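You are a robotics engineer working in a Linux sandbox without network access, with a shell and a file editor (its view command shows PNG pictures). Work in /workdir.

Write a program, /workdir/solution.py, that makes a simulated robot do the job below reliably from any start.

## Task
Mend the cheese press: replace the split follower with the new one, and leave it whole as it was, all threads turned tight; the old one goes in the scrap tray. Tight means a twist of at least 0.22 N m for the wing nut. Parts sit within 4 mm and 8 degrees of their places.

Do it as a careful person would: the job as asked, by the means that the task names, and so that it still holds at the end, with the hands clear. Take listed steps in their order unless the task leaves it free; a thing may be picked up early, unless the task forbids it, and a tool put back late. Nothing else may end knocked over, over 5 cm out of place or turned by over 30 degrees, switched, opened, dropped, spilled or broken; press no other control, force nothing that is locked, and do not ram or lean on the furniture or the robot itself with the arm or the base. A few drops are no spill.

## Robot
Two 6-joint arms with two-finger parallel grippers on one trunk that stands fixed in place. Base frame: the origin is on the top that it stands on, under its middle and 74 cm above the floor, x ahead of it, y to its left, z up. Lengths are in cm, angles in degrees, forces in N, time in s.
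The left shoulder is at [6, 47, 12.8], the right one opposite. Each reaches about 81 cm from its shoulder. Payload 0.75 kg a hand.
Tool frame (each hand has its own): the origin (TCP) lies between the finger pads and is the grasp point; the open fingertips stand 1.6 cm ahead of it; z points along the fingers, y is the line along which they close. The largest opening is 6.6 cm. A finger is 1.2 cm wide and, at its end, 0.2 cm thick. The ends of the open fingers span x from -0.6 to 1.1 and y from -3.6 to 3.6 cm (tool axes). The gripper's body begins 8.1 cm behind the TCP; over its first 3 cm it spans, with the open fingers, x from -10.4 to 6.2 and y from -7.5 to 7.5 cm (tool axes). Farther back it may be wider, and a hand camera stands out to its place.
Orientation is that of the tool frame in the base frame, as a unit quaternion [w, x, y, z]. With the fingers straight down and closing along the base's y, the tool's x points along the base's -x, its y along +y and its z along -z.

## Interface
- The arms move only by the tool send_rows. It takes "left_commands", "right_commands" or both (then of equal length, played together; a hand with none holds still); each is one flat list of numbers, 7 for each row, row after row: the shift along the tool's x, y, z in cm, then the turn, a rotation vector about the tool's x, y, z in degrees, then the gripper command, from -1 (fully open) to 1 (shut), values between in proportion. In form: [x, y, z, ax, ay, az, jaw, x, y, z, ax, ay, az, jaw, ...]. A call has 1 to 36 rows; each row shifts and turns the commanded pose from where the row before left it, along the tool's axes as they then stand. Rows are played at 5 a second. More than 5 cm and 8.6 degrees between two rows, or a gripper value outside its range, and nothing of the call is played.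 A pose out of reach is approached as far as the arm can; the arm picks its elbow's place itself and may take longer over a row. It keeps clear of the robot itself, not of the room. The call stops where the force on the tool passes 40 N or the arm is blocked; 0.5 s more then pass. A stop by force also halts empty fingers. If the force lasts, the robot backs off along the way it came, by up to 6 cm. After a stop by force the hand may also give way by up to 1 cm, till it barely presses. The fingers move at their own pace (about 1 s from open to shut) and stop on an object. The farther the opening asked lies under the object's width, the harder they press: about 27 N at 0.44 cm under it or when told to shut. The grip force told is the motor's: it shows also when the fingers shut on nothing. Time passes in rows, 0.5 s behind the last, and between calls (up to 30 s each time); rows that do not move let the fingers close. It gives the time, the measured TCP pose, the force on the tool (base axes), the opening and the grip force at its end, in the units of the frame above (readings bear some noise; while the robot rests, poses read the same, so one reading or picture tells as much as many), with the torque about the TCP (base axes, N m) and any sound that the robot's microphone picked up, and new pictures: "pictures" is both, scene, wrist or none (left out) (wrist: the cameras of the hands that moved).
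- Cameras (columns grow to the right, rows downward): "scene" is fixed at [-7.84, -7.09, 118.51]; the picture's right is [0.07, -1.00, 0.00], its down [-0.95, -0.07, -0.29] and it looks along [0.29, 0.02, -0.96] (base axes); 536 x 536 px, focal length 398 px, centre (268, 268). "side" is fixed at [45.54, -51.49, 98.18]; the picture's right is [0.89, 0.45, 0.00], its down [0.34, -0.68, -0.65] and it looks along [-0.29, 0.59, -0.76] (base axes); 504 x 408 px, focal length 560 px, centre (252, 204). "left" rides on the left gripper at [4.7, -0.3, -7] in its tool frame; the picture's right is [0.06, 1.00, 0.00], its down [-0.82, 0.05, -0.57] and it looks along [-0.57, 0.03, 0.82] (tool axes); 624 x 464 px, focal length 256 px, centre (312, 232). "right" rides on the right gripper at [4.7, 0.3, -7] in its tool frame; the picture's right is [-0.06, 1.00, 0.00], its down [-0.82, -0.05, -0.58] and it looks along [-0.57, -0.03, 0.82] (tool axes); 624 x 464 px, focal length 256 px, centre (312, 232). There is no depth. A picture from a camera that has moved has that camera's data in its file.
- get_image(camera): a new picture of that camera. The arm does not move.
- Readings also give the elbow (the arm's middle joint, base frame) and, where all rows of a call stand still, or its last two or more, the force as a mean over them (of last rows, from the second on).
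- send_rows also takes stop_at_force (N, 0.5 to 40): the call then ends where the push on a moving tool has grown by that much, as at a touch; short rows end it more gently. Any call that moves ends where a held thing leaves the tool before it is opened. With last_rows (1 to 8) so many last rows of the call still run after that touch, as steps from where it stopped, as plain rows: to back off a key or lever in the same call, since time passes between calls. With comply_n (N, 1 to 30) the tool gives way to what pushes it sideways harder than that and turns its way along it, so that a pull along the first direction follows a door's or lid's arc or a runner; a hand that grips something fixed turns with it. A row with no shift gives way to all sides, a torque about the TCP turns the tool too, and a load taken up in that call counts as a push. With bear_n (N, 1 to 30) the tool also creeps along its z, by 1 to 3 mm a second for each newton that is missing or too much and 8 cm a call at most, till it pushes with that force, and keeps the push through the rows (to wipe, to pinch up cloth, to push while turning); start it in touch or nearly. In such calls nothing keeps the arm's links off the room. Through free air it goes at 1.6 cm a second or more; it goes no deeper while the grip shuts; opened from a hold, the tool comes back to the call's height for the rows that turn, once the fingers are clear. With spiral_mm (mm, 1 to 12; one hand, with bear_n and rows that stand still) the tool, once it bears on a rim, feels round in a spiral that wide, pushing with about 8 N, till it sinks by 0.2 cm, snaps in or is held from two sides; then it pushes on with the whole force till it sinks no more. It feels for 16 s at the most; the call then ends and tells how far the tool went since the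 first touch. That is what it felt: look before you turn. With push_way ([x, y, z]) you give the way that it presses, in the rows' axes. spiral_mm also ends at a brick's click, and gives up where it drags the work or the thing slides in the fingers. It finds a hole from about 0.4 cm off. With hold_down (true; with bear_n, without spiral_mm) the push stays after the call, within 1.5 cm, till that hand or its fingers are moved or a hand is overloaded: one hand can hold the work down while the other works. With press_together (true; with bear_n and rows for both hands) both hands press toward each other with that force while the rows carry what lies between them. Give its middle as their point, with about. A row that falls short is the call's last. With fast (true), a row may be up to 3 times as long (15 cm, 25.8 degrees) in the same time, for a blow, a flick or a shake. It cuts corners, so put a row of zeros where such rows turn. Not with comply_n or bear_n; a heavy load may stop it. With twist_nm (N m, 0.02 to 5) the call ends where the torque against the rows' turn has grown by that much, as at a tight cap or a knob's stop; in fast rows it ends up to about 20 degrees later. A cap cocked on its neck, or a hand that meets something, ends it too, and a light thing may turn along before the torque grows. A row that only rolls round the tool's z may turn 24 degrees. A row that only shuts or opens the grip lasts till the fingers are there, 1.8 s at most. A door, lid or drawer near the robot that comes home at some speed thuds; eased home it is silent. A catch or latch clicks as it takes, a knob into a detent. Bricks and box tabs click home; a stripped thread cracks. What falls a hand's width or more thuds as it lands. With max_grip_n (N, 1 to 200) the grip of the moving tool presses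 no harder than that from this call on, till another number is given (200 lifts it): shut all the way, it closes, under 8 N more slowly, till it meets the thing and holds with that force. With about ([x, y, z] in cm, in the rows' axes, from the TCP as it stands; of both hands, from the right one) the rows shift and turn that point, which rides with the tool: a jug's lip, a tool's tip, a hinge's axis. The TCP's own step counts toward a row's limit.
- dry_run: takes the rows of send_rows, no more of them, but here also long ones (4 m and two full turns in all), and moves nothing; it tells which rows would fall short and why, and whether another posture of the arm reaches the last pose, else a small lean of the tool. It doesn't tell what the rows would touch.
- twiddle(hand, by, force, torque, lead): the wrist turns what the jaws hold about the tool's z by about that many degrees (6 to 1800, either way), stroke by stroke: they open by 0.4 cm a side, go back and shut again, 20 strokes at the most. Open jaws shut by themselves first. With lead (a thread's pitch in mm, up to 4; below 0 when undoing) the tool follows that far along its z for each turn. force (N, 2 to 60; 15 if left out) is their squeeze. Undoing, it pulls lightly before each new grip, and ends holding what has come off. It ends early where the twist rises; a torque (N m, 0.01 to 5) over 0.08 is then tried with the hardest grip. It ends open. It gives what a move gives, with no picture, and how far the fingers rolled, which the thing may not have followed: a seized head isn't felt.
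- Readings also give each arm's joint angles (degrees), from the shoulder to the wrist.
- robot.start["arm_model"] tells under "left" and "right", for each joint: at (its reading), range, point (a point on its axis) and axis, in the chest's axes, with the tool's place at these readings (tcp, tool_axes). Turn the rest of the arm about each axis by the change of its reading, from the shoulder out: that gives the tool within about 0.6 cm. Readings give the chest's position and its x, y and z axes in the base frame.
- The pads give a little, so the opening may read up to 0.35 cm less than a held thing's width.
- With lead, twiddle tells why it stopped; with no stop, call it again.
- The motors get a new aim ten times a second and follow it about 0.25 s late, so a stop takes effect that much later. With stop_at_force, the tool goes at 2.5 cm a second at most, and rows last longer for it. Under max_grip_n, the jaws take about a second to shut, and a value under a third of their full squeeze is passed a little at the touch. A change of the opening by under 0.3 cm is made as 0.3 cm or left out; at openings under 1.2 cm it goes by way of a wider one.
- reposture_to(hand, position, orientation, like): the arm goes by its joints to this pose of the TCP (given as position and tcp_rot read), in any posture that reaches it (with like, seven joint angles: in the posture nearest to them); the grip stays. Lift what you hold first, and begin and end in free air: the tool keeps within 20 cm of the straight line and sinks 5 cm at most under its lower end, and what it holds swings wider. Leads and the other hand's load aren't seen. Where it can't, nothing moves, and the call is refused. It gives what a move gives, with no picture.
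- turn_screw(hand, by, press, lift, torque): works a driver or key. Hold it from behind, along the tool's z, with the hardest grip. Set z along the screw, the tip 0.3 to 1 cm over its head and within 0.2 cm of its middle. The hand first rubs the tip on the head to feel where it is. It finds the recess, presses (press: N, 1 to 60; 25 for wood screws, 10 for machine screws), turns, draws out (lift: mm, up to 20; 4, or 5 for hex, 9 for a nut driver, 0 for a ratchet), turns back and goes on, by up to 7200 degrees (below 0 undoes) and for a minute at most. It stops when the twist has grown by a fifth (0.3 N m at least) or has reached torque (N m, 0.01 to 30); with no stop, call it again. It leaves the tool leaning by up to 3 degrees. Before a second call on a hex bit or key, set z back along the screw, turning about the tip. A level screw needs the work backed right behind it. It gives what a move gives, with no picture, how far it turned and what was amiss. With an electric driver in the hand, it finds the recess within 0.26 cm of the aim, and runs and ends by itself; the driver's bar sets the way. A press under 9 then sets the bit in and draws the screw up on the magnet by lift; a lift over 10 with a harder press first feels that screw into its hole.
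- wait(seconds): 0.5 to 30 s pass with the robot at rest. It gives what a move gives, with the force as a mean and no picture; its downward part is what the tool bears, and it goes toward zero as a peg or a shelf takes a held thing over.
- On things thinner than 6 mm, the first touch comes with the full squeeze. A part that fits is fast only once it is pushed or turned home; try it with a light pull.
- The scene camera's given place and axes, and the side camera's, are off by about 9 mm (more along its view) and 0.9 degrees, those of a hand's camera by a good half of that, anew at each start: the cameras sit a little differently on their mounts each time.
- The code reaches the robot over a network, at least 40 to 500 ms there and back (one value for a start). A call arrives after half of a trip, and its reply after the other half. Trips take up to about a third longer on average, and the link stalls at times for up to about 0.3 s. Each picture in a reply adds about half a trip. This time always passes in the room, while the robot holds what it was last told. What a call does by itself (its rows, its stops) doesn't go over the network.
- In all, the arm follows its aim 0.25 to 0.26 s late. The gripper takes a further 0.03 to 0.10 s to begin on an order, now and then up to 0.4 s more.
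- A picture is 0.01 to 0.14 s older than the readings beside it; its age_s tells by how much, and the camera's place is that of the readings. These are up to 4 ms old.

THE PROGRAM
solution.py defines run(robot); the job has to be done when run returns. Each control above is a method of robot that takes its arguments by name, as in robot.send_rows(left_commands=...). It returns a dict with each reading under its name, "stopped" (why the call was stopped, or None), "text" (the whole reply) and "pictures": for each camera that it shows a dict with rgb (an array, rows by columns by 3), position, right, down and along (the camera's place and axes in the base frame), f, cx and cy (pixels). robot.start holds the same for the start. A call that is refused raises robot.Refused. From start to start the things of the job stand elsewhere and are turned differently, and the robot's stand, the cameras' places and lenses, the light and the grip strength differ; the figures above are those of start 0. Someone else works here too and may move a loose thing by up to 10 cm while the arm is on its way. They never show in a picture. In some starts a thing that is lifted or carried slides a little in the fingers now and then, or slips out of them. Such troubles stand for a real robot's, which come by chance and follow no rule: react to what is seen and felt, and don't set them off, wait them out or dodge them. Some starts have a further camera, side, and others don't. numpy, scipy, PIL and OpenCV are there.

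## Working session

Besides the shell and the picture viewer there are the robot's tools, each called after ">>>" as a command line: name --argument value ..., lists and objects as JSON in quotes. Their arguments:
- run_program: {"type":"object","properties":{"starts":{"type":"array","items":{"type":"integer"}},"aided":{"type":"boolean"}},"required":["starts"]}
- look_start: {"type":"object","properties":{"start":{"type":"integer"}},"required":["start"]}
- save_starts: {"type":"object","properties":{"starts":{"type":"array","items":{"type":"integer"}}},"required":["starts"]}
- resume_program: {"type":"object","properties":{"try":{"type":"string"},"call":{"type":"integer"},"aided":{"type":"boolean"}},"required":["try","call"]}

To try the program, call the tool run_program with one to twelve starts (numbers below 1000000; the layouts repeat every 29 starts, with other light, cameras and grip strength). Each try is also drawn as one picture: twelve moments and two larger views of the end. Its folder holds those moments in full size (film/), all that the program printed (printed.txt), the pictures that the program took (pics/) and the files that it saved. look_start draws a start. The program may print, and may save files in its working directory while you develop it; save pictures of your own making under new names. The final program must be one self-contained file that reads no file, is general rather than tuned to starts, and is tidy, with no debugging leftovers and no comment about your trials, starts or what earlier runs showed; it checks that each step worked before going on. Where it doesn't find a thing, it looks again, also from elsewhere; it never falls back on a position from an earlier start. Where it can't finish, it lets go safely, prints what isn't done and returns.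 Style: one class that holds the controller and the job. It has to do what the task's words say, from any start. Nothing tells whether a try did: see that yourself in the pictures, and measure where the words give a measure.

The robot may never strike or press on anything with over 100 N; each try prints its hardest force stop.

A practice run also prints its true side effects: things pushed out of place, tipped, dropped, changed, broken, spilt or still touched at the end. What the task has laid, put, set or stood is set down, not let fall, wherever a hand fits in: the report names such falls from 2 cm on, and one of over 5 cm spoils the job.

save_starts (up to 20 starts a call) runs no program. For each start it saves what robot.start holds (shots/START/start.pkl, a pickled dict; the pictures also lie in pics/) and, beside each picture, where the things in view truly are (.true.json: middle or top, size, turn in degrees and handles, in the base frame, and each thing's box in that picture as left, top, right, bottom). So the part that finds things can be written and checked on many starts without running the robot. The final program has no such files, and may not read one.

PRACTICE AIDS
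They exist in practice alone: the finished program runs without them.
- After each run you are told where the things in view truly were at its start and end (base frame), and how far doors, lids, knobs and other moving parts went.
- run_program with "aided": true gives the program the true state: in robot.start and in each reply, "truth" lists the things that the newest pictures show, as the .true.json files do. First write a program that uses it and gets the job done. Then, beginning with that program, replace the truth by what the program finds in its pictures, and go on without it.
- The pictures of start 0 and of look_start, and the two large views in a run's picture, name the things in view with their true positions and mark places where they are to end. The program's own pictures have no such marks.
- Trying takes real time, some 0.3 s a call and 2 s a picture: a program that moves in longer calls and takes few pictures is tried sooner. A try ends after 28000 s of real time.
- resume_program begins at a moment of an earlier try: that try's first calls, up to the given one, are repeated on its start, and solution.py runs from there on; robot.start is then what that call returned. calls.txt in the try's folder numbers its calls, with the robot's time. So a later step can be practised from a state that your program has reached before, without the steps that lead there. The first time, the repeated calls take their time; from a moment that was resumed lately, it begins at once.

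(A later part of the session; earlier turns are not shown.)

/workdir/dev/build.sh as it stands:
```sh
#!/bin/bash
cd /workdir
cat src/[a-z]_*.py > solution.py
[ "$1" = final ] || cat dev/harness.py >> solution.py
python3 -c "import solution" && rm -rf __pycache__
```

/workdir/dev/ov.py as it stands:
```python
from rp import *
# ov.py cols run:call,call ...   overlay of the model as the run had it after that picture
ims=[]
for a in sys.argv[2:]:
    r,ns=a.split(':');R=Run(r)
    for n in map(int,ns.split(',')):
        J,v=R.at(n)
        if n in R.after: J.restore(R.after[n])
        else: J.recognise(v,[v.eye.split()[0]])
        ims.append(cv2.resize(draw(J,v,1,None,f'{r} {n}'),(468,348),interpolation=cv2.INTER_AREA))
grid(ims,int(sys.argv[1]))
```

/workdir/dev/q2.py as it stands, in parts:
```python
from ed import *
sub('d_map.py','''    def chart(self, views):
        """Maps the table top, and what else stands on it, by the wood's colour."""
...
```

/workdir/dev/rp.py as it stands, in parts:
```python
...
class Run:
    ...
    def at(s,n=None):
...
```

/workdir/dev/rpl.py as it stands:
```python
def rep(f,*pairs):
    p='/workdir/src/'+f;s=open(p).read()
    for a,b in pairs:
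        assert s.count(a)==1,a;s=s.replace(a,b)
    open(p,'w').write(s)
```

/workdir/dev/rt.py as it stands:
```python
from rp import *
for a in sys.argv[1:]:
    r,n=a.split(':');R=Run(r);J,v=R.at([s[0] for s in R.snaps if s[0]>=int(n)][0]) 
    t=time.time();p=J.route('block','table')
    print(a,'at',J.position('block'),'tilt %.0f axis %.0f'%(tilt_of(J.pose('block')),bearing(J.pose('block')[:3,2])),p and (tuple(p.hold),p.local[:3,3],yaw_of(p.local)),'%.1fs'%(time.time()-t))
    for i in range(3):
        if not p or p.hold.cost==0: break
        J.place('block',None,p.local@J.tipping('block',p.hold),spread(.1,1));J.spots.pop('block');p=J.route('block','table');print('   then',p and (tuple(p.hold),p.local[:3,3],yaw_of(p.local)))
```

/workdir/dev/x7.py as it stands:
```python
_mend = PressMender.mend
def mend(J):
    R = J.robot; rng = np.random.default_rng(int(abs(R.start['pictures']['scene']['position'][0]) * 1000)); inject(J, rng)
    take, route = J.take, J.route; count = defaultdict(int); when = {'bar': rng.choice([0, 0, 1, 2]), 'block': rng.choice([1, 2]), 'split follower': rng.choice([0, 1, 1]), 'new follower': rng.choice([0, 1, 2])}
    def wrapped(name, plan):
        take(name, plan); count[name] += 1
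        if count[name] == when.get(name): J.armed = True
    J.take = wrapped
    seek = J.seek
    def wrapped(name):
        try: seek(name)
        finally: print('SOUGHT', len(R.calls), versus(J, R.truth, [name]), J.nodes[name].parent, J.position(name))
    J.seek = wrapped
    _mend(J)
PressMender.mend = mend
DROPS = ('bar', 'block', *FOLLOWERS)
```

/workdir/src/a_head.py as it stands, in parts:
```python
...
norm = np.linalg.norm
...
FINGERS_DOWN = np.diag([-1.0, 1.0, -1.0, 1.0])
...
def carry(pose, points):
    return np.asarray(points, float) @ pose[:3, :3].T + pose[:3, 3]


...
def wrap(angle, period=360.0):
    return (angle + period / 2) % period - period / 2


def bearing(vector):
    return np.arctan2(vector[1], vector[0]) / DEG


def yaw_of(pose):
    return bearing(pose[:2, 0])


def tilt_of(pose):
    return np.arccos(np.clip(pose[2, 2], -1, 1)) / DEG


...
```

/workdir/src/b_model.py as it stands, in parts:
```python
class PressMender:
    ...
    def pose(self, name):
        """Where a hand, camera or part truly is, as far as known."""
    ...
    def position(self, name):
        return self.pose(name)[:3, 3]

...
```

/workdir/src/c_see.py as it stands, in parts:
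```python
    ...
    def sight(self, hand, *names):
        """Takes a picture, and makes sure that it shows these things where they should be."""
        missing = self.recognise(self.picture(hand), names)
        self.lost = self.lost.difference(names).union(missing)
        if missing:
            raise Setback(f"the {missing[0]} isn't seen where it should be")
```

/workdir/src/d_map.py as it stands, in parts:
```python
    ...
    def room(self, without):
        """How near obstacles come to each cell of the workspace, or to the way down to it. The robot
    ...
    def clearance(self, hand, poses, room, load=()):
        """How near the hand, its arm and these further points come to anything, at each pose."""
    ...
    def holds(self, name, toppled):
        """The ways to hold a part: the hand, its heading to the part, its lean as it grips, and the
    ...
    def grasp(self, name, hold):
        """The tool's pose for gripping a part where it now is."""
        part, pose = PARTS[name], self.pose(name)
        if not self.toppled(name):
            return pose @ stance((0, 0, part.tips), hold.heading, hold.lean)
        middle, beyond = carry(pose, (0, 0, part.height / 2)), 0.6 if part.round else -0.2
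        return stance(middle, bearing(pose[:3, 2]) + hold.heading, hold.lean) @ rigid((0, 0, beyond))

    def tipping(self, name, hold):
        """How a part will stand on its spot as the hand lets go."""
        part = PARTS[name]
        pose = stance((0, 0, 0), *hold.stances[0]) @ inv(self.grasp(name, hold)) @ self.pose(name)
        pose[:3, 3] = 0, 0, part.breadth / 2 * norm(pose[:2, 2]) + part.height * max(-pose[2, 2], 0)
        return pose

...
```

```bash
cd /workdir/dev; export OMP_NUM_THREADS=1; python3 - <<'EOF'
from rpl import rep
rep('d_map.py',("""        pose[:3, 3] = 0, 0, part.breadth / 2 * norm(pose[:2, 2]) + part.height * max(-pose[2, 2], 0)
""","""        middle = 0, 0, (part.breadth * norm(pose[:2, 2]) + part.height * abs(pose[2, 2])) / 2
        pose[:3, 3] = middle - part.height / 2 * pose[:3, 2]
"""))
EOF
python3 rt.py 038_start1060:450 038_start1060:527 038_start1060:600 038_start1061:405 038_start1061:528 038_start1042:569 038_start1042:594 038_start1064:572 038_start1064:596 | cut -c1-200
cat > rt3.py <<'EOF'
from rp import *
for r in ('038_start1059','038_start1064'):
    R=Run(r);J,v=R.at();room=J.room('block');print(r,J.position('block'),carry(J.pose('block'),(0,0,2.5)),bearing(J.pose('block')[:3,2]))
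    out=[]
    for h in J.holds('block',True):
        g=J.grasp('block',h);w=carry(g,(0,0,-20))-J.arms[h.hand].shoulder
        out.append((round(float(J.clearance(h.hand,g[None],room)[0]),2),tuple(h)[:3],round(norm(w)),round(abs(wrap(yaw_of(g@FINGERS_DOWN)-bearing(w)))+tilt_of(g@FINGERS_DOWN))))
    for o in sorted(set(out))[::-1][:8]: print('   ',o)
EOF
python3 rt3.py; python3 ov.py 2 038_start1059:349 038_start1064:681
```

```text
038_start1060:450 at [-12.47  24.14   2.42] tilt 90 axis -173 (('left', 180, 0, [(180, 0), (180, 31), (180, -31), (180, 31)], 40), array([-3., 25.,  0.]), np.float64(45.0)) 1.9s
   then (('left', 180, 31, [(180, -31), (180, 31)], 0), array([-3., 25.,  0.]), np.float64(45.0))
038_start1060:527 at [-2.95 25.17  2.42] tilt 90 axis 45 (('left', 180, 0, [(180, 0), (180, 31), (180, -31), (180, 31)], 40), array([-3., 25.,  0.]), np.float64(45.0)) 1.8s
   then (('left', 180, 31, [(180, -31), (180, 31)], 0), array([-3., 25.,  0.]), np.float64(45.0))
038_start1060:600 at [-2.18 24.34  2.42] tilt 90 axis 45 (('left', 180, 0, [(180, 0), (180, 31), (180, -31), (180, 31)], 40), array([-3., 25.,  0.]), np.float64(45.0)) 1.8s
   then (('left', 180, 31, [(180, -31), (180, 31)], 0), array([-3., 25.,  0.]), np.float64(45.0))
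038_start1061:405 at [-12.02  32.51   2.42] tilt 90 axis -53 (('left', 180, -14, [(180, -14), (180, 31), (180, -31), (180, 31)], 40), array([26., 36.,  0.]), np.float64(180.0)) 1.7s
   then (('left', 180, 31, [(180, -31), (180, 31)], 0), array([26., 36.,  0.]), np.float64(180.0))
038_start1061:528 at [25.96 36.06  2.42] tilt 90 axis 180 (('left', 90, 0, [(90, 0), (0, -31), (0, 31), (0, -31)], 40), array([26., 36.,  0.]), np.float64(-59.99999999999999)) 1.7s
   then (('left', 0, -31, [(0, 31), (0, -31)], 0), array([26., 36.,  0.]), np.float64(0.0))
038_start1042:569 at [10.31 18.54  5.32] tilt 90 axis -77 (('left', 270, -14, [(270, -14), (0, -31), (0, 31), (0, -31)], 40), array([27., 39.,  0.]), np.float64(14.999999999999998)) 2.0s
   then (('left', 0, -31, [(0, 31), (0, -31)], 0), array([15., 29.,  0.]), np.float64(14.999999999999998))
038_start1042:594 at [26.06 38.99  2.42] tilt 90 axis 104 (('left', 180, 31, [(180, -31), (180, 31)], 0), array([15., 29.,  0.]), np.float64(-165.0)) 2.0s
038_start1064:572 at [ 5.42 17.55  5.  ] tilt 180 axis -81 (('left', 90, 14, [(90, 14), (180, 31), (180, -31), (180, 31)], 40), array([-16.,  28.,   0.]), np.float64(29.999999999999996)) 1.9s
   then (('left', 180, 31, [(180, -31), (180, 31)], 0), array([-16.,  28.,   0.]), np.float64(29.999999999999996))
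038_start1064:596 at [-16.03  28.01   5.  ] tilt 180 axis 120 (('left', 90, -31, [(90, 31), (90, -31)], 0), array([-16.,  28.,   0.]), np.float64(119.99999999999999)) 2.0s
038_start1059 [15.41 34.7   2.42] [14.48 32.38  2.42] -111.85000281826618
    (0.0, ('right', 180, 0), 81, 16)
    (0.0, ('right', 0, 14), 85, 179)
    (0.0, ('right', 0, 7), 83, 172)
    (0.0, ('right', 0, 0), 80, 164)
    (0.0, ('left', 180, 0), 20, 127)
    (0.0, ('left', 0, 14), 18, 81)
    (0.0, ('left', 0, 7), 19, 65)
    (0.0, ('left', 0, 0), 20, 51)
038_start1064 [-5.28  8.3   2.42] [-6.14  5.96  2.4 ] -110.14781453529858
    (-0.33, ('left', 180, -31), 32, 206)
    (-0.71, ('left', 0, 31), 33, 36)
    (-1.39, ('left', 180, -14), 39, 190)
    (-1.88, ('right', 180, -31), 64, 59)
    (-2.02, ('right', 0, 31), 64, 183)
    (-2.22, ('right', 0, 21), 61, 172)
    (-2.22, ('left', 180, 0), 44, 176)
    (-2.22, ('left', 0, 21), 37, 25)
```

View /tmp/a.png

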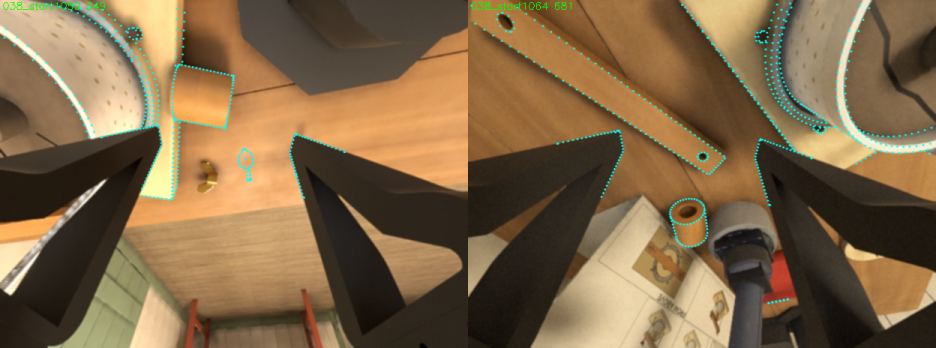

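```bash
cd /workdir/dev; ./build.sh && cat x4.py x7.py >> ../solution.py; cd ..; python3 -c "import solution"; rm -rf __pycache__
```

```text
(no output)
```

>>> run_program --starts '[1074,1075,1077,1078,1079,1082,1083,1084,1085,1086,1087,1112]' --aided true

```text
start 1074: the program ran to its end; ended at 1420 s after 704 calls; force stops 0; side effects: none; picture: runs/039_start1074/film.png
truly, at the start (base frame, cm): press base middle [19.6, 11.7, 9.3], turned 93.0 degrees; whey pan middle [19.6, 11.7, 3.8], turned 93.0 degrees; cheese mould middle [19.6, 11.7, 7.4], turned 93.0 degrees; new follower middle [21.8, -20.4, 1.6], turned 35.0 degrees; pusher block middle [19.6, 11.7, 12.7], turned 93.0 degrees; press bar middle [19.6, 11.7, 16.1], turned 93.0 degrees; wing nut middle [20.2, 1.7, 18.2], turned 93.0 degrees; wing nut middle [19.1, 21.6, 18.2], turned 93.0 degrees; split follower middle [19.6, 11.7, 10.5], turned 93.0 degrees; scrap top [4.0, -23.0, 0.4], turned 90.0 degrees
truly, at the end (base frame, cm): press base middle [19.6, 11.7, 9.3], turned 94.0 degrees; whey pan middle [19.6, 11.7, 3.8], turned 94.0 degrees; cheese mould middle [19.6, 11.7, 7.4], turned 94.0 degrees; new follower middle [19.6, 11.6, 10.5], turned -102.0 degrees; pusher block middle [19.6, 11.6, 12.7], turned -120.0 degrees; press bar middle [19.6, 11.7, 16.1], turned 93.0 degrees; wing nut middle [20.3, 1.8, 18.2], turned -61.0 degrees; wing nut middle [19.0, 21.7, 18.2], turned -68.0 degrees; split follower middle [4.0, -23.1, 2.0], turned 11.0 degrees; scrap top [4.0, -23.0, 0.4], turned 90.0 degrees

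start 1075: the program ran to its end; ended at 1468 s after 481 calls; force stops 0; side effects: cp split was dropped, not set down; picture: runs/039_start1075/film.png
truly, at the start (base frame, cm): press base middle [19.0, 5.5, 9.3], turned 103.0 degrees; whey pan middle [19.0, 5.5, 3.8], turned 103.0 degrees; cheese mould middle [19.0, 5.5, 7.4], turned 103.0 degrees; new follower middle [31.2, -20.5, 1.6], turned 18.0 degrees; pusher block middle [19.0, 5.5, 12.7], turned 103.0 degrees; press bar middle [19.0, 5.5, 16.1], turned 103.0 degrees; wing nut middle [21.2, -4.2, 18.2], turned 103.0 degrees; wing nut middle [16.7, 15.2, 18.2], turned 103.0 degrees; split follower middle [19.0, 5.5, 10.5], turned 103.0 degrees; scrap top [9.0, -23.0, 0.4], turned 90.0 degrees; scrap tray middle [9.0, -23.0, 1.3], turned 90.0 degrees
truly, at the end (base frame, cm): press base middle [19.0, 5.5, 9.3], turned 103.0 degrees; whey pan middle [19.0, 5.5, 3.8], turned 103.0 degrees; cheese mould middle [19.0, 5.5, 7.4], turned 103.0 degrees; new follower middle [31.2, -20.5, 1.6], turned 18.0 degrees; pusher block middle [8.3, 24.2, 2.5], turned 40.0 degrees; press bar middle [29.5, 27.0, 0.9], turned 105.0 degrees; wing nut middle [24.9, -31.1, 1.2], turned -180.0 degrees; wing nut middle [16.3, 30.2, 1.2], turned -45.0 degrees; split follower middle [10.8, 1.6, 5.1], turned 124.0 degrees; scrap top [9.0, -23.0, 0.4], turned 90.0 degrees; scrap tray middle [9.0, -23.0, 1.3], turned 90.0 degrees

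start 1077: the program ran to its end; ended at 1288 s after 667 calls; force stops 0; side effects: none; picture: runs/039_start1077/film.png
truly, at the start (base frame, cm): press base middle [17.8, -5.9, 9.3], turned -88.0 degrees; whey pan middle [17.8, -5.9, 3.8], turned -88.0 degrees; cheese mould middle [17.8, -5.9, 7.4], turned -88.0 degrees; new follower middle [4.4, 28.4, 1.6], turned 64.0 degrees; pusher block middle [17.8, -5.9, 12.7], turned -88.0 degrees; press bar middle [17.8, -5.9, 16.1], turned -88.0 degrees; wing nut middle [17.5, 4.1, 18.2], turned -88.0 degrees; wing nut middle [18.1, -15.9, 18.2], turned -88.0 degrees; split follower middle [17.8, -5.9, 10.5], turned -88.0 degrees; scrap top [21.0, 23.0, 0.4], turned -90.0 degrees; leaflet middle [45.7, 3.3, 13.3], turned -94.0 degrees; scrap tray middle [21.0, 23.0, 1.3], turned -90.0 degrees
truly, at the end (base frame, cm): press base middle [17.9, -5.9, 9.3], turned -88.0 degrees; whey pan middle [17.9, -5.9, 3.8], turned -88.0 degrees; cheese mould middle [17.9, -5.9, 7.4], turned -88.0 degrees; new follower middle [17.9, -5.8, 10.5], turned 65.0 degrees; pusher block middle [18.0, -5.7, 12.7], turned -2.0 degrees; press bar middle [18.0, -5.8, 16.1], turned -88.0 degrees; wing nut middle [17.6, 4.1, 18.2], turned 112.0 degrees; wing nut middle [18.2, -15.9, 18.2], turned -45.0 degrees; split follower middle [21.9, 23.9, 2.0], turned 154.0 degrees; scrap top [21.0, 23.0, 0.4], turned -90.0 degrees; scrap tray middle [21.0, 23.0, 1.3], turned -90.0 degrees

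start 1078: the program ran to its end; ended at 1316 s after 693 calls; force stops 0; side effects: cp block was dropped, not set down; cp split was dropped, not set down; cp bar was dropped, not set down; picture: runs/039_start1078/film.png
truly, at the start (base frame, cm): press base middle [18.2, -12.9, 9.3], turned -108.0 degrees; whey pan middle [18.2, -12.9, 3.8], turned -108.0 degrees; cheese mould middle [18.2, -12.9, 7.4], turned -108.0 degrees; new follower middle [2.8, 29.4, 1.6], turned 27.0 degrees; pusher block middle [18.2, -12.9, 12.7], turned -108.0 degrees; press bar middle [18.2, -12.9, 16.1], turned -108.0 degrees; wing nut middle [21.4, -3.4, 18.2], turned -108.0 degrees; wing nut middle [15.1, -22.4, 18.2], turned -108.0 degrees; split follower middle [18.2, -12.9, 10.5], turned -108.0 degrees; scrap top [21.0, 23.0, 0.4], turned -90.0 degrees; scrap tray middle [21.0, 23.0, 1.3], turned -90.0 degrees; leaflet middle [48.9, 12.5, 13.3], turned -82.0 degrees
truly, at the end (base frame, cm): press base middle [18.2, -12.9, 9.3], turned -108.0 degrees; whey pan middle [18.2, -12.9, 3.8], turned -108.0 degrees; cheese mould middle [18.2, -12.9, 7.4], turned -108.0 degrees; new follower middle [18.3, -12.8, 10.5], turned -164.0 degrees; pusher block middle [18.2, -12.8, 12.7], turned -96.0 degrees; press bar middle [18.1, -13.0, 16.1], turned -108.0 degrees; wing nut middle [21.4, -3.4, 18.2], turned 15.0 degrees; wing nut middle [15.1, -22.4, 18.2], turned -19.0 degrees; split follower middle [21.5, 23.6, 2.0], turned -134.0 degrees; scrap top [21.0, 23.0, 0.4], turned -90.0 degrees; scrap tray middle [21.0, 23.0, 1.3], turned -90.0 degrees

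start 1079: the program ran to its end; ended at 1767 s after 716 calls; force stops 0; side effects: none; picture: runs/039_start1079/film.png
truly, at the start (base frame, cm): press base middle [17.7, 16.9, 9.3], turned 68.0 degrees; whey pan middle [17.7, 16.9, 3.8], turned 68.0 degrees; cheese mould middle [17.7, 16.9, 7.4], turned 68.0 degrees; new follower middle [29.3, -27.5, 1.6], turned 134.0 degrees; pusher block middle [17.7, 16.9, 12.7], turned 68.0 degrees; press bar middle [17.7, 16.9, 16.1], turned 68.0 degrees; wing nut middle [13.9, 7.6, 18.2], turned 68.0 degrees; wing nut middle [21.5, 26.2, 18.2], turned 68.0 degrees; split follower middle [17.7, 16.9, 10.5], turned 68.0 degrees; scrap top [9.0, -23.0, 0.4], turned 90.0 degrees
truly, at the end (base frame, cm): press base middle [17.7, 17.0, 9.3], turned 68.0 degrees; whey pan middle [17.7, 17.0, 3.8], turned 68.0 degrees; cheese mould middle [17.7, 16.9, 7.4], turned 67.0 degrees; new follower middle [17.8, 16.9, 10.5], turned -21.0 degrees; pusher block middle [17.7, 16.9, 12.7], turned 78.0 degrees; press bar middle [17.7, 16.9, 16.1], turned 68.0 degrees; wing nut middle [13.9, 7.7, 18.2], turned -108.0 degrees; wing nut middle [21.5, 26.2, 18.2], turned 127.0 degrees; split follower middle [8.9, -23.4, 2.0], turned -153.0 degrees; scrap top [9.0, -23.0, 0.4], turned 90.0 degrees; scrap tray middle [9.0, -23.0, 1.3], turned 90.0 degrees

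start 1082: the program ran to its end; ended at 973 s after 411 calls; force stops 0; side effects: cp block on the floor; picture: runs/039_start1082/film.png
truly, at the start (base frame, cm): press base middle [16.5, 10.5, 9.3], turned 89.0 degrees; whey pan middle [16.5, 10.5, 3.8], turned 89.0 degrees; cheese mould middle [16.5, 10.5, 7.4], turned 89.0 degrees; new follower middle [25.0, -14.1, 1.6], turned 83.0 degrees; pusher block middle [16.5, 10.5, 12.7], turned 89.0 degrees; press bar middle [16.5, 10.5, 16.1], turned 89.0 degrees; wing nut middle [16.4, 0.5, 18.2], turned 89.0 degrees; wing nut middle [16.7, 20.5, 18.2], turned 89.0 degrees; split follower middle [16.5, 10.5, 10.5], turned 89.0 degrees; scrap top [4.0, -18.0, 0.4], turned 90.0 degrees
truly, at the end (base frame, cm):

start 1083: the program ran to its end; ended at 1364 s after 662 calls; force stops 0; side effects: none; picture: runs/039_start1083/film.png
truly, at the start (base frame, cm): press base middle [1.3, -20.8, 9.3], turned -98.0 degrees; whey pan middle [1.3, -20.8, 3.8], turned -98.0 degrees; cheese mould middle [1.3, -20.8, 7.4], turned -98.0 degrees; new follower middle [-16.8, 10.6, 1.6], turned 40.0 degrees; pusher block middle [1.3, -20.8, 12.7], turned -98.0 degrees; press bar middle [1.3, -20.8, 16.1], turned -98.0 degrees; wing nut middle [2.6, -10.9, 18.2], turned -98.0 degrees; wing nut middle [0.0, -30.7, 18.2], turned -98.0 degrees; split follower middle [1.3, -20.8, 10.5], turned -98.0 degrees; scrap top [1.0, 23.0, 0.4], turned -90.0 degrees; leaflet middle [24.8, 19.2, 13.3], turned -94.0 degrees
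truly, at the end (base frame, cm): press base middle [1.4, -20.9, 9.3], turned -98.0 degrees; whey pan middle [1.4, -20.9, 3.8], turned -98.0 degrees; cheese mould middle [1.4, -20.9, 7.4], turned -98.0 degrees; new follower middle [1.3, -21.0, 10.5], turned 25.0 degrees; pusher block middle [1.4, -21.0, 12.7], turned 174.0 degrees; press bar middle [1.5, -21.0, 16.1], turned -97.0 degrees; wing nut middle [2.7, -11.0, 18.2], turned 71.0 degrees; wing nut middle [0.1, -30.8, 18.2], turned 9.0 degrees; split follower middle [0.0, 23.2, 2.0], turned 120.0 degrees; scrap top [1.0, 23.0, 0.4], turned -90.0 degrees; leaflet middle [25.3, 20.5, 13.3], turned -94.0 degrees

start 1084: the program ran to its end; ended at 1791 s after 513 calls; force stops 0; side effects: none; picture: runs/039_start1084/film.png
truly, at the start (base frame, cm): press base middle [12.2, 21.6, 9.3], turned 125.0 degrees; whey pan middle [12.2, 21.6, 3.8], turned 125.0 degrees; cheese mould middle [12.2, 21.6, 7.4], turned 125.0 degrees; new follower middle [14.4, -2.1, 1.6], turned 178.0 degrees; pusher block middle [12.2, 21.6, 12.7], turned 125.0 degrees; press bar middle [12.2, 21.6, 16.1], turned 125.0 degrees; wing nut middle [17.9, 13.4, 18.2], turned 125.0 degrees; wing nut middle [6.5, 29.8, 18.2], turned 125.0 degrees; split follower middle [12.2, 21.6, 10.5], turned 125.0 degrees; scrap top [4.0, -18.0, 0.4], turned 90.0 degrees
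truly, at the end (base frame, cm): press base middle [12.2, 21.6, 9.3], turned 125.0 degrees; whey pan middle [12.2, 21.6, 3.8], turned 125.0 degrees; cheese mould middle [12.3, 21.6, 7.4], turned 125.0 degrees; new follower middle [14.4, -2.1, 1.6], turned 178.0 degrees; pusher block middle [20.5, 17.6, 5.9], turned 5.0 degrees; press bar middle [25.2, 35.5, 0.9], turned 105.0 degrees; wing nut middle [24.2, 54.1, 1.2], turned 1.0 degrees; wing nut middle [28.1, 48.2, 1.2], turned -75.0 degrees; split follower middle [12.2, 21.6, 10.5], turned 125.0 degrees; scrap top [4.0, -18.0, 0.4], turned 90.0 degrees

start 1085: the program ran to its end; ended at 1413 s after 591 calls; force stops 0; side effects: none; picture: runs/039_start1085/film.png
truly, at the start (base frame, cm): press base middle [19.0, -6.1, 9.3], turned -71.0 degrees; whey pan middle [19.0, -6.1, 3.8], turned -71.0 degrees; cheese mould middle [19.0, -6.1, 7.4], turned -71.0 degrees; new follower middle [1.8, 20.3, 1.6], turned 123.0 degrees; pusher block middle [19.0, -6.1, 12.7], turned -71.0 degrees; press bar middle [19.0, -6.1, 16.1], turned -71.0 degrees; wing nut middle [15.6, 3.3, 18.2], turned -71.0 degrees; wing nut middle [22.3, -15.5, 18.2], turned -71.0 degrees; split follower middle [19.0, -6.1, 10.5], turned -71.0 degrees; scrap top [21.0, 23.0, 0.4], turned -90.0 degrees; leaflet middle [46.5, 5.5, 13.3], turned -84.0 degrees; scrap tray middle [21.0, 23.0, 1.3], turned -90.0 degrees
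truly, at the end (base frame, cm): press base middle [19.0, -6.1, 9.3], turned -71.0 degrees; whey pan middle [19.0, -6.1, 3.8], turned -71.0 degrees; cheese mould middle [19.0, -6.1, 7.4], turned -71.0 degrees; new follower middle [19.0, -6.1, 10.5], turned 143.0 degrees; pusher block middle [33.7, -29.9, 3.1], turned -119.0 degrees; press bar middle [32.0, -25.7, 0.9], turned -164.0 degrees; wing nut middle [23.7, 37.9, 1.2], turned 166.0 degrees; wing nut middle [10.3, -24.4, 1.2], turned 122.0 degrees; split follower middle [22.3, 23.4, 2.0], turned 179.0 degrees; scrap top [21.0, 23.0, 0.4], turned -90.0 degrees; scrap tray middle [21.0, 23.0, 1.3], turned -90.0 degrees

start 1086: the program ran to its end; ended at 1149 s after 649 calls; force stops 0; side effects: none; picture: runs/039_start1086/film.png
truly, at the start (base frame, cm): press base middle [10.7, 22.0, 9.3], turned 148.0 degrees; whey pan middle [10.7, 22.0, 3.8], turned 148.0 degrees; cheese mould middle [10.7, 22.0, 7.4], turned 148.0 degrees; new follower middle [16.8, -3.5, 1.6], turned -32.0 degrees; pusher block middle [10.7, 22.0, 12.7], turned 148.0 degrees; press bar middle [10.7, 22.0, 16.1], turned 148.0 degrees; wing nut middle [19.2, 16.6, 18.2], turned 148.0 degrees; wing nut middle [2.2, 27.3, 18.2], turned 148.0 degrees; split follower middle [10.7, 22.0, 10.5], turned 148.0 degrees; scrap top [9.0, -23.0, 0.4], turned 90.0 degrees
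truly, at the end (base frame, cm): press base middle [10.8, 22.1, 9.3], turned 148.0 degrees; whey pan middle [10.8, 22.1, 3.8], turned 148.0 degrees; cheese mould middle [10.8, 22.1, 7.4], turned 148.0 degrees; new follower middle [10.7, 22.1, 10.5], turned -62.0 degrees; pusher block middle [10.7, 22.1, 12.7], turned -154.0 degrees; press bar middle [10.7, 22.2, 16.1], turned 148.0 degrees; wing nut middle [19.2, 16.8, 18.2], turned -68.0 degrees; wing nut middle [2.3, 27.5, 18.2], turned -137.0 degrees; split follower middle [8.9, -23.0, 2.0], turned -105.0 degrees; scrap top [9.0, -23.0, 0.4], turned 90.0 degrees; scrap tray middle [9.0, -23.0, 1.3], turned 90.0 degrees

start 1087: the program ran to its end; ended at 887 s after 382 calls; force stops 0; side effects: cp block on the floor; picture: runs/039_start1087/film.png
truly, at the start (base frame, cm): press base middle [17.6, -7.7, 9.3], turned -96.0 degrees; whey pan middle [17.6, -7.7, 3.8], turned -96.0 degrees; cheese mould middle [17.6, -7.7, 7.4], turned -96.0 degrees; new follower middle [4.0, 25.2, 1.6], turned 31.0 degrees; pusher block middle [17.6, -7.7, 12.7], turned -96.0 degrees; press bar middle [17.6, -7.7, 16.1], turned -96.0 degrees; wing nut middle [18.5, 2.2, 18.2], turned -96.0 degrees; wing nut middle [16.6, -17.7, 18.2], turned -96.0 degrees; split follower middle [17.6, -7.7, 10.5], turned -96.0 degrees; scrap top [21.0, 23.0, 0.4], turned -90.0 degrees; leaflet middle [44.6, -2.9, 13.3], turned -84.0 degrees; scrap tray middle [21.0, 23.0, 1.3], turned -90.0 degrees
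truly, at the end (base frame, cm): press base middle [17.6, -7.7, 9.3], turned -95.0 degrees; whey pan middle [17.6, -7.7, 3.8], turned -95.0 degrees; cheese mould middle [17.6, -7.7, 7.4], turned -95.0 degrees; new follower middle [17.4, -7.5, 10.5], turned 76.0 degrees; pusher block middle [-132.8, -89.1, -71.6], turned 176.0 degrees; press bar middle [26.4, -30.0, 0.9], turned 165.0 degrees; wing nut middle [37.2, 31.0, 1.2], turned -179.0 degrees; wing nut middle [3.7, -23.3, 1.2], turned 121.0 degrees; split follower middle [21.0, 23.1, 2.0], turned -92.0 degrees; scrap top [21.0, 23.0, 0.4], turned -90.0 degrees; scrap tray middle [21.0, 23.0, 1.3], turned -90.0 degrees

start 1112: the program ran to its end; ended at 2578 s after 795 calls; force stops 0; side effects: cp block on the floor; picture: runs/039_start1112/film.png
truly, at the start (base frame, cm): press base middle [1.3, -20.8, 9.3], turned -98.0 degrees; whey pan middle [1.3, -20.8, 3.8], turned -98.0 degrees; cheese mould middle [1.3, -20.8, 7.4], turned -98.0 degrees; new follower middle [-16.8, 10.6, 1.6], turned 40.0 degrees; pusher block middle [1.3, -20.8, 12.7], turned -98.0 degrees; press bar middle [1.3, -20.8, 16.1], turned -98.0 degrees; wing nut middle [2.6, -10.9, 18.2], turned -98.0 degrees; wing nut middle [0.0, -30.7, 18.2], turned -98.0 degrees; split follower middle [1.3, -20.8, 10.5], turned -98.0 degrees; scrap top [1.0, 23.0, 0.4], turned -90.0 degrees; leaflet middle [24.8, 19.2, 13.3], turned -94.0 degrees
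truly, at the end (base frame, cm): press base middle [1.3, -20.8, 9.3], turned -98.0 degrees; whey pan middle [1.3, -20.8, 3.8], turned -98.0 degrees; cheese mould middle [1.2, -20.7, 7.4], turned -98.0 degrees; new follower middle [1.3, -20.7, 10.5], turned 150.0 degrees; pusher block middle [-3.1, 12.8, -71.5], turned 56.0 degrees; press bar middle [24.2, -24.0, 0.9], turned -135.0 degrees; wing nut middle [23.2, -37.1, 1.2], turned 36.0 degrees; wing nut middle [30.6, -26.9, 1.2], turned -15.0 degrees; split follower middle [0.3, 23.4, 2.0], turned 141.0 degrees; scrap top [1.0, 23.0, 0.4], turned -90.0 degrees; leaflet middle [24.8, 19.2, 13.3], turned -94.0 degrees
```

```bash
cd /workdir; for d in runs/039*; do echo "== $d $(grep -c 'is mended' $d/printed.txt)"; grep -E "^(DROP|SOUGHT|!!!!)|^TAKE.*tilt (9|1[0-9]|8)[0-9]|STOP.*force" $d/printed.txt | grep -v -E "slipped|SOUGHT.*\| base" | sed 's/ where it should be//; s/!!!! //; s/ from .* to (/ (/' | cut -c1-125 | head -34; done
```

```text
== runs/039_start1074 1
SOUGHT 245  | block [-0.06 -0.09 -0.  ] base [19.54 11.71 10.2 ]
DROP 257 block row 17 ([17.0, 30.3, 2.5], 'tilt', 0, [0.0, 5.0], 'press', [18.7, 1.7])
SOUGHT 264  | block [-0.07 -0.03 -0.  ] None [16.93 30.27 -0.  ]
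SOUGHT 304  | split follower [-0.09 -0.25  0.05] base [19.51 11.45  9.  ]
DROP 316 split follower row 3 ([19.6, 11.6, 10.5], 'tilt', 0, [9.0, 12.1], 'press', [-0.1, 0.1])
SOUGHT 326  | split follower [-0.02 -0.22  0.05] base [19.58 11.38  9.  ]
== runs/039_start1075 0
DROP 234 block row 12 ([21.1, 26.5, 2.4], 'tilt', 90, [-0.4, 5.2], 'press', [20.0, -6.8])
SOUGHT 241  | block [-0.32  0.04  0.02] tilt 90.0/90 None [21.36 24.11  2.42]
TAKE 241 block ('left', 180, 31) (180, -31) to None [22. 26.  0.] tilt 90
Setback 244 the block lies the other way round
TAKE 245 block ('left', 90, 0) (90, 0) to None [28. 50.  0.] tilt 90
SOUGHT 268  | block [-0.63 -0.03  0.02] tilt 90.0/90 None [29.93 48.61  2.42]
TAKE 268 block ('left', 180, 31) (180, -31) to None [22. 26.  0.] tilt 90
Setback 271 the block lies the other way round
TAKE 272 block ('left', 0, -31) (0, 31) to None [22. 26.  0.] tilt 90
SOUGHT 295  | block [-0.41 -0.2  -0.  ] None [19.79 27.4  -0.  ]
DROP 329 split follower row 5 ([10.8, 1.6, 5.1], 'tilt', 64, [-1.9, 12.1], 'press', [-2.0, 8.9])
SOUGHT 342  | split follower [8.21 4.3  5.44] tilt 0.1/64 base [19.01  5.9   8.99]
Setback 346 the split follower isn't seen
SOUGHT 359  | split follower [8.08 4.3  5.44] tilt 0.1/64 base [18.88  5.9   8.99]
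Setback 363 the split follower isn't seen
SOUGHT 376  | split follower [8.07 4.33 5.44] tilt 0.1/64 base [18.87  5.93  8.99]
Setback 382 the split follower isn't seen
SOUGHT 395  | split follower [8.11 4.37 5.44] tilt 0.2/64 base [18.91  5.97  8.99]
Setback 401 the split follower isn't seen
SOUGHT 414  | split follower [8.19 4.38 5.44] tilt 0.2/64 base [18.99  5.97  8.99]
Setback 423 the fingers missed the split follower
SOUGHT 436  | split follower [7.78 4.22 5.43] tilt 0.2/64 base [18.58  5.82  8.98]
Setback 442 the split follower isn't seen
SOUGHT 453  | split follower [7.73 4.23 5.42] tilt 0.2/64 base [18.53  5.82  8.97]
Setback 460 the split follower isn't seen
SOUGHT 474  | split follower [8.17 4.35 5.42] tilt 0.2/64 base [18.97  5.95  8.97]
Setback 478 the split follower isn't seen
Unfinished 478 the split follower isn't seen
== runs/039_start1077 1
DROP 233 block row 15 ([29.7, -33.9, 2.4], 'tilt', 90, [-1.0, 5.8], 'press', [28.4, 10.9])
SOUGHT 240  | block [ 0.48 -0.38  0.02] tilt 90.0/90 None [ 29.53 -31.87   2.42]
TAKE 240 block ('right', 0, -31) (0, 31) to None [ 32. -38.   0.] tilt 90
SOUGHT 264  | block [ 0.52 -0.23 -0.  ] None [ 31.82 -38.33  -0.  ]
DROP 297 split follower row 14 ([19.1, 12.1, 3.1], 'tilt', 20, [-0.3, 6.5], 'press', [-17.9, 1.9])
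SOUGHT 309  | split follower [ 0.27 -0.1  -0.41] tilt 16.3/18 None [19.39 11.83  1.1 ]
== runs/039_start1078 1
DROP 239 block row 15 ([22.6, -38.6, 2.4], 'tilt', 90, [0.0, 4.9], 'press', [23.1, 12.1])
SOUGHT 246  | block [0.01 0.18 0.02] tilt 90.0/90 None [ 21.22 -36.33   2.42]
TAKE 246 block ('right', 0, -31) (0, 31) to None [ 39. -41.   0.] tilt 90
SOUGHT 270  | block [ 0.02  0.01 -0.  ] None [ 36.12 -40.89  -0.  ]
DROP 301 split follower row 12 ([11.8, 5.7, 1.6], 'tilt', 0, [0.0, 3.1], 'press', [-15.7, -11.8])
SOUGHT 308  | split follower [ 0.02  0.28 -0.05] None [11.82  5.98 -0.  ]
DROP 340 new follower row 2 ([2.8, 29.5, 1.6], 'tilt', 0, [0.0, 3.1], 'press', [-35.6, -27.7])
SOUGHT 346  | new follower [ 0.32 -0.08  0.06] None [ 3.15 29.42  0.11]
DROP 436 bar row 10 ([32.0, -22.2, 0.9], 'tilt', 0, [0.0, 1.8], 'press', [4.6, 16.0])
SOUGHT 442  | bar [0.29 0.03 0.  ] y-0.4 None [ 32.29 -22.17   0.  ]
== runs/039_start1079 1
DROP 209 bar row 3 ([5.0, 16.4, 2.7], 'tilt', 34, [0.0, 5.4], 'press', [-5.2, 11.6])
SOUGHT 265  | bar [-0.08 -0.04  0.  ] y-0.2 tilt 90.0/90 None [ 2.42 16.89  1.6 ]
TAKE 265 bar ('left', 270, 0) (270, 0, -38) to None [-4. 22.  0.] tilt 90
SOUGHT 289  | bar [0.03 0.05 0.  ] y-0.4 None [-3.37 22.45  0.  ]
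DROP 341 split follower row 3 ([17.8, 16.9, 10.5], 'tilt', 0, [9.0, 12.1], 'press', [0.0, -0.1])
SOUGHT 351  | split follower [ 0.18 -0.    0.05] base [17.98 16.9   9.  ]
DROP 404 new follower row 15 ([15.7, -5.8, 1.6], 'tilt', 0, [0.0, 3.1], 'press', [-21.8, -6.6])
SOUGHT 410  | new follower [0.24 0.2  0.  ] None [15.94 -5.61  0.05]
DROP 446 block row 0 ([23.3, 50.4, 2.5], 'tilt', 0, [0.0, 5.0], 'press', [33.2, 7.4])
SOUGHT 453  | block [ 0.56  0.39 -0.  ] None [23.86 50.79 -0.  ]
== runs/039_start1082 0
DROP 254 split follower row 14 ([8.8, -8.3, 3.4], 'tilt', 25, [-0.5, 7.3], 'press', [-18.9, 7.5])
SOUGHT 266  | split follower [ 0.78 -0.16 -0.25] tilt 23.5/25 None [ 9.57 -9.08  1.73]
DROP 339 block row 15 ([14.5, 31.2, 4.5], 'tilt', 0, [2.0, 7.0], 'press', [20.7, 2.5])
SOUGHT 409  | block [-23.71 -36.16  -2.  ] None [-9.21 -4.96 -0.  ]
Unfinished 409 the block can't be brought to the press
== runs/039_start1083 1
DROP 323 new follower row 0 ([17.1, -5.3, 1.6], 'tilt', 0, [0.0, 3.1], 'press', [-17.5, 13.5])
SOUGHT 329  | new follower [-0.56 -0.23 -0.05] None [16.54 -5.53  0.  ]
DROP 367 block row 2 ([26.9, -49.8, 2.4], 'tilt', 90, [-0.1, 4.9], 'press', [25.2, 29.4])
SOUGHT 374  | block [-0.33 -0.01  0.02] tilt 90.0/90 None [ 25.96 -47.38   2.42]
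TAKE 374 block ('right', 180, 31) (180, -31) to None [ 29. -39.   0.] tilt 90
SOUGHT 398  | block [-0.31 -0.09 -0.  ] None [ 31.19 -36.89  -0.  ]
== runs/039_start1084 0
DROP 212 bar row 3 ([24.8, 33.4, 0.9], 'tilt', 0, [0.0, 1.8], 'press', [2.4, -17.1])
SOUGHT 226  | bar [-0.32 -0.3   0.  ] y-0.6 None [24.48 33.1   0.  ]
SOUGHT 244  | bar [-0.18 -0.35  0.  ] y0.3 None [24.42 33.15  0.  ]
DROP 279 block row 3 ([20.5, 17.6, 5.9], 'tilt', 168, [2.9, 8.9], 'press', [-8.0, -4.5])
SOUGHT 366  | block [-2.31 22.78 -3.48] tilt 90.0/168 None [20.64 40.9   2.42]
TAKE 366 block ('left', 180, -31) (180, -31) to None [29. 19.  0.] tilt 90
Setback 368 the block isn't seen
SOUGHT 464  | block [-21.37  14.14  -3.48] tilt 90.0/168 None [ 0.16 29.47  2.42]
TAKE 464 block ('left', 270, 14) (270, 14) to None [29. 19.  0.] tilt 90
Setback 467 the block isn't seen
SOUGHT 511  | block [-19.58  15.77  -3.48] tilt 90.0/168 None [-0.65 31.43  2.42]
Unfinished 511 the block can't be brought to the table
== runs/039_start1085 0
DROP 272 split follower row 14 ([19.0, 12.0, 3.1], 'tilt', 20, [-0.7, 6.9], 'press', [-17.1, 5.9])
SOUGHT 280  | split follower [ 0.19  0.03 -0.4 ] tilt 17.7/20 None [19.23 12.5   1.23]
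DROP 348 block row 8 ([45.4, -37.9, 2.5], 'tilt', 180, [0.0, 5.0], 'press', [38.7, 14.6])
SOUGHT 375  | block [-0.63 -0.43  0.  ] tilt 179.5/180 None [ 44.79 -38.33   5.  ]
TAKE 375 block ('right', 210, 31) (210, -31) to None [ 32. -36.   0.] tilt 179
SOUGHT 401  | block [-0.71 -0.29  0.02] tilt 90.0/90 None [ 35.91 -35.16   2.42]
TAKE 401 block ('right', 180, 31) (180, -31) to None [ 32. -36.   0.] tilt 90
SOUGHT 425  | block [-0.53 -0.31 -0.  ] None [ 34.97 -35.81  -0.  ]
SOUGHT 444  | block [-0.47 -0.27 -0.68] tilt 90.0/67 None [ 35.61 -29.96   2.42]
TAKE 444 block ('right', 180, 31) (180, -31) to None [ 32. -36.   0.] tilt 90
Setback 446 the block isn't seen
SOUGHT 460  | block [-0.77  2.43 -0.68] tilt 90.0/67 None [ 35.3  -27.2    2.42]
TAKE 460 block ('right', 180, 31) (180, -31) to None [ 32. -36.   0.] tilt 90
Setback 462 the block isn't seen
SOUGHT 492  | block [-0.22 -0.94 -0.68] tilt 90.0/67 None [ 33.55 -33.43   2.42]
TAKE 492 block ('right', 180, 31) (180, -31) to None [ 32. -36.   0.] tilt 90
Setback 497 the block isn't seen
SOUGHT 517  | block [-1.57 -1.06 -0.68] tilt 90.0/67 None [ 32.   -33.56   2.42]
TAKE 517 block ('right', 0, -31) (0, 31) to None [ 32. -36.   0.] tilt 90
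Setback 527 the block isn't seen
SOUGHT 542  | block [-0.4  -0.2  -0.68] tilt 90.0/67 None [ 35.69 -29.96   2.42]
TAKE 542 block ('right', 180, 31) (180, -31) to None [ 32. -36.   0.] tilt 90
Setback 544 the block isn't seen
SOUGHT 552  | block [-0.34 -0.18 -0.68] tilt 90.0/67 None [ 35.75 -29.95   2.42]
TAKE 552 block ('right', 180, 31) (180, -31) to None [ 32. -36.   0.] tilt 90
Setback 554 the block isn't seen
SOUGHT 580  | block [-0.32 -0.98 -0.68] tilt 90.0/67 None [ 33.37 -33.48   2.42]
TAKE 580 block ('right', 0, -31) (0, 31) to None [ 32. -36.   0.] tilt 90
Setback 588 the block isn't seen
Unfinished 588 the block isn't seen
== runs/039_start1086 1
DROP 232 block row 9 ([-7.3, 22.3, 2.4], 'tilt', 90, [-0.2, 5.1], 'press', [15.4, 9.3])
SOUGHT 239  | block [0.05 0.01 0.02] tilt 90.0/90 None [-4.77 21.95  2.42]
TAKE 239 block ('left', 0, -31) (0, 31) to None [-13.  27.   0.] tilt 90
SOUGHT 262  | block [ 0.02 -0.16 -0.  ] None [-10.58  27.64  -0.  ]
DROP 296 split follower row 5 ([10.6, 22.1, 10.5], 'tilt', 0, [9.0, 12.1], 'press', [0.1, -0.0])
SOUGHT 306  | split follower [-0.13  0.04  0.05] base [10.47 22.14  9.  ]
== runs/039_start1087 0
DROP 302 block row 10 ([-88.1, -91.9, -71.6], 'tilt', 90, [-74.4, -68.8], 'press', [93.1, -98.0])
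SOUGHT 380  | block [170.59  75.06  74.02] tilt 90.0/90 None [ 37.47 -11.56   2.42]
Unfinished 380 the block can't be brought to the press
== runs/039_start1112 0
DROP 254 split follower row 3 ([1.1, -20.8, 10.5], 'tilt', 0, [9.0, 12.1], 'press', [0.0, -0.2])
SOUGHT 264  | split follower [-0.53  0.26  0.05] base [  0.57 -20.54   9.  ]
Setback 300 the tray isn't seen
DROP 371 block row 11 ([-3.1, 12.8, -71.5], 'tilt', 180, [-74.0, -69.0], 'press', [-32.7, -9.0])
SOUGHT 390  | block [ 37.29 -34.54  73.92] tilt 90.0/180 None [ 32.02 -20.5    2.42]
TAKE 390 block ('right', 180, 0) (180, 0) to None [ 28. -44.   0.] tilt 90
Setback 392 the block isn't seen
SOUGHT 398  | block [ 34.5  -36.63  73.92] tilt 90.0/180 None [ 29.16 -22.73   2.42]
TAKE 398 block ('right', 180, 31) (180, -31) to None [ 28. -44.   0.] tilt 90
Setback 400 the block isn't seen
SOUGHT 486  | block [ 27.77 -42.89  73.92] tilt 90.0/180 None [ 22.49 -28.87   2.42]
TAKE 486 block ('right', 0, -31) (0, 31) to None [ 28. -44.   0.] tilt 90
Setback 488 the block isn't seen
SOUGHT 512  | block [ 34.77 -36.12  73.92] tilt 90.0/180 None [ 29.91 -21.55   2.42]
TAKE 512 block ('right', 180, 31) (180, -31) to None [ 28. -44.   0.] tilt 90
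Setback 514 the block isn't seen
SOUGHT 705  | block [ 9.31 21.18 74.92] tilt 90.0/180 None [ 6.32 36.47  3.42]
TAKE 705 block ('left', 0, -31) (0, 31) to None [-1. 11.  0.] tilt 90
Setback 707 the block isn't seen
Setback 715 the left hand was held up on its way
SOUGHT 725  | block [ 8.42 21.59 73.92] tilt 90.0/180 None [ 5.43 36.89  2.42]
TAKE 725 block ('left', 0, -31) (0, 31) to None [-1. 11.  0.] tilt 90
Setback 730 the block isn't seen
SOUGHT 736  | block [ 5.39 21.84 74.  ] tilt 0.0/180 None [ 2.29 34.64  0.  ]
Setback 738 the block isn't seen
Setback 773 the left hand was held up on its way
Setback 775 the left hand was held up on its way
SOUGHT 791  | block [ 3.61 27.09 82.  ] tilt 0.0/180 None [ 0.51 39.89  8.  ]
Setback 793 the block isn't seen
Unfinished 793 the block isn't seen
```

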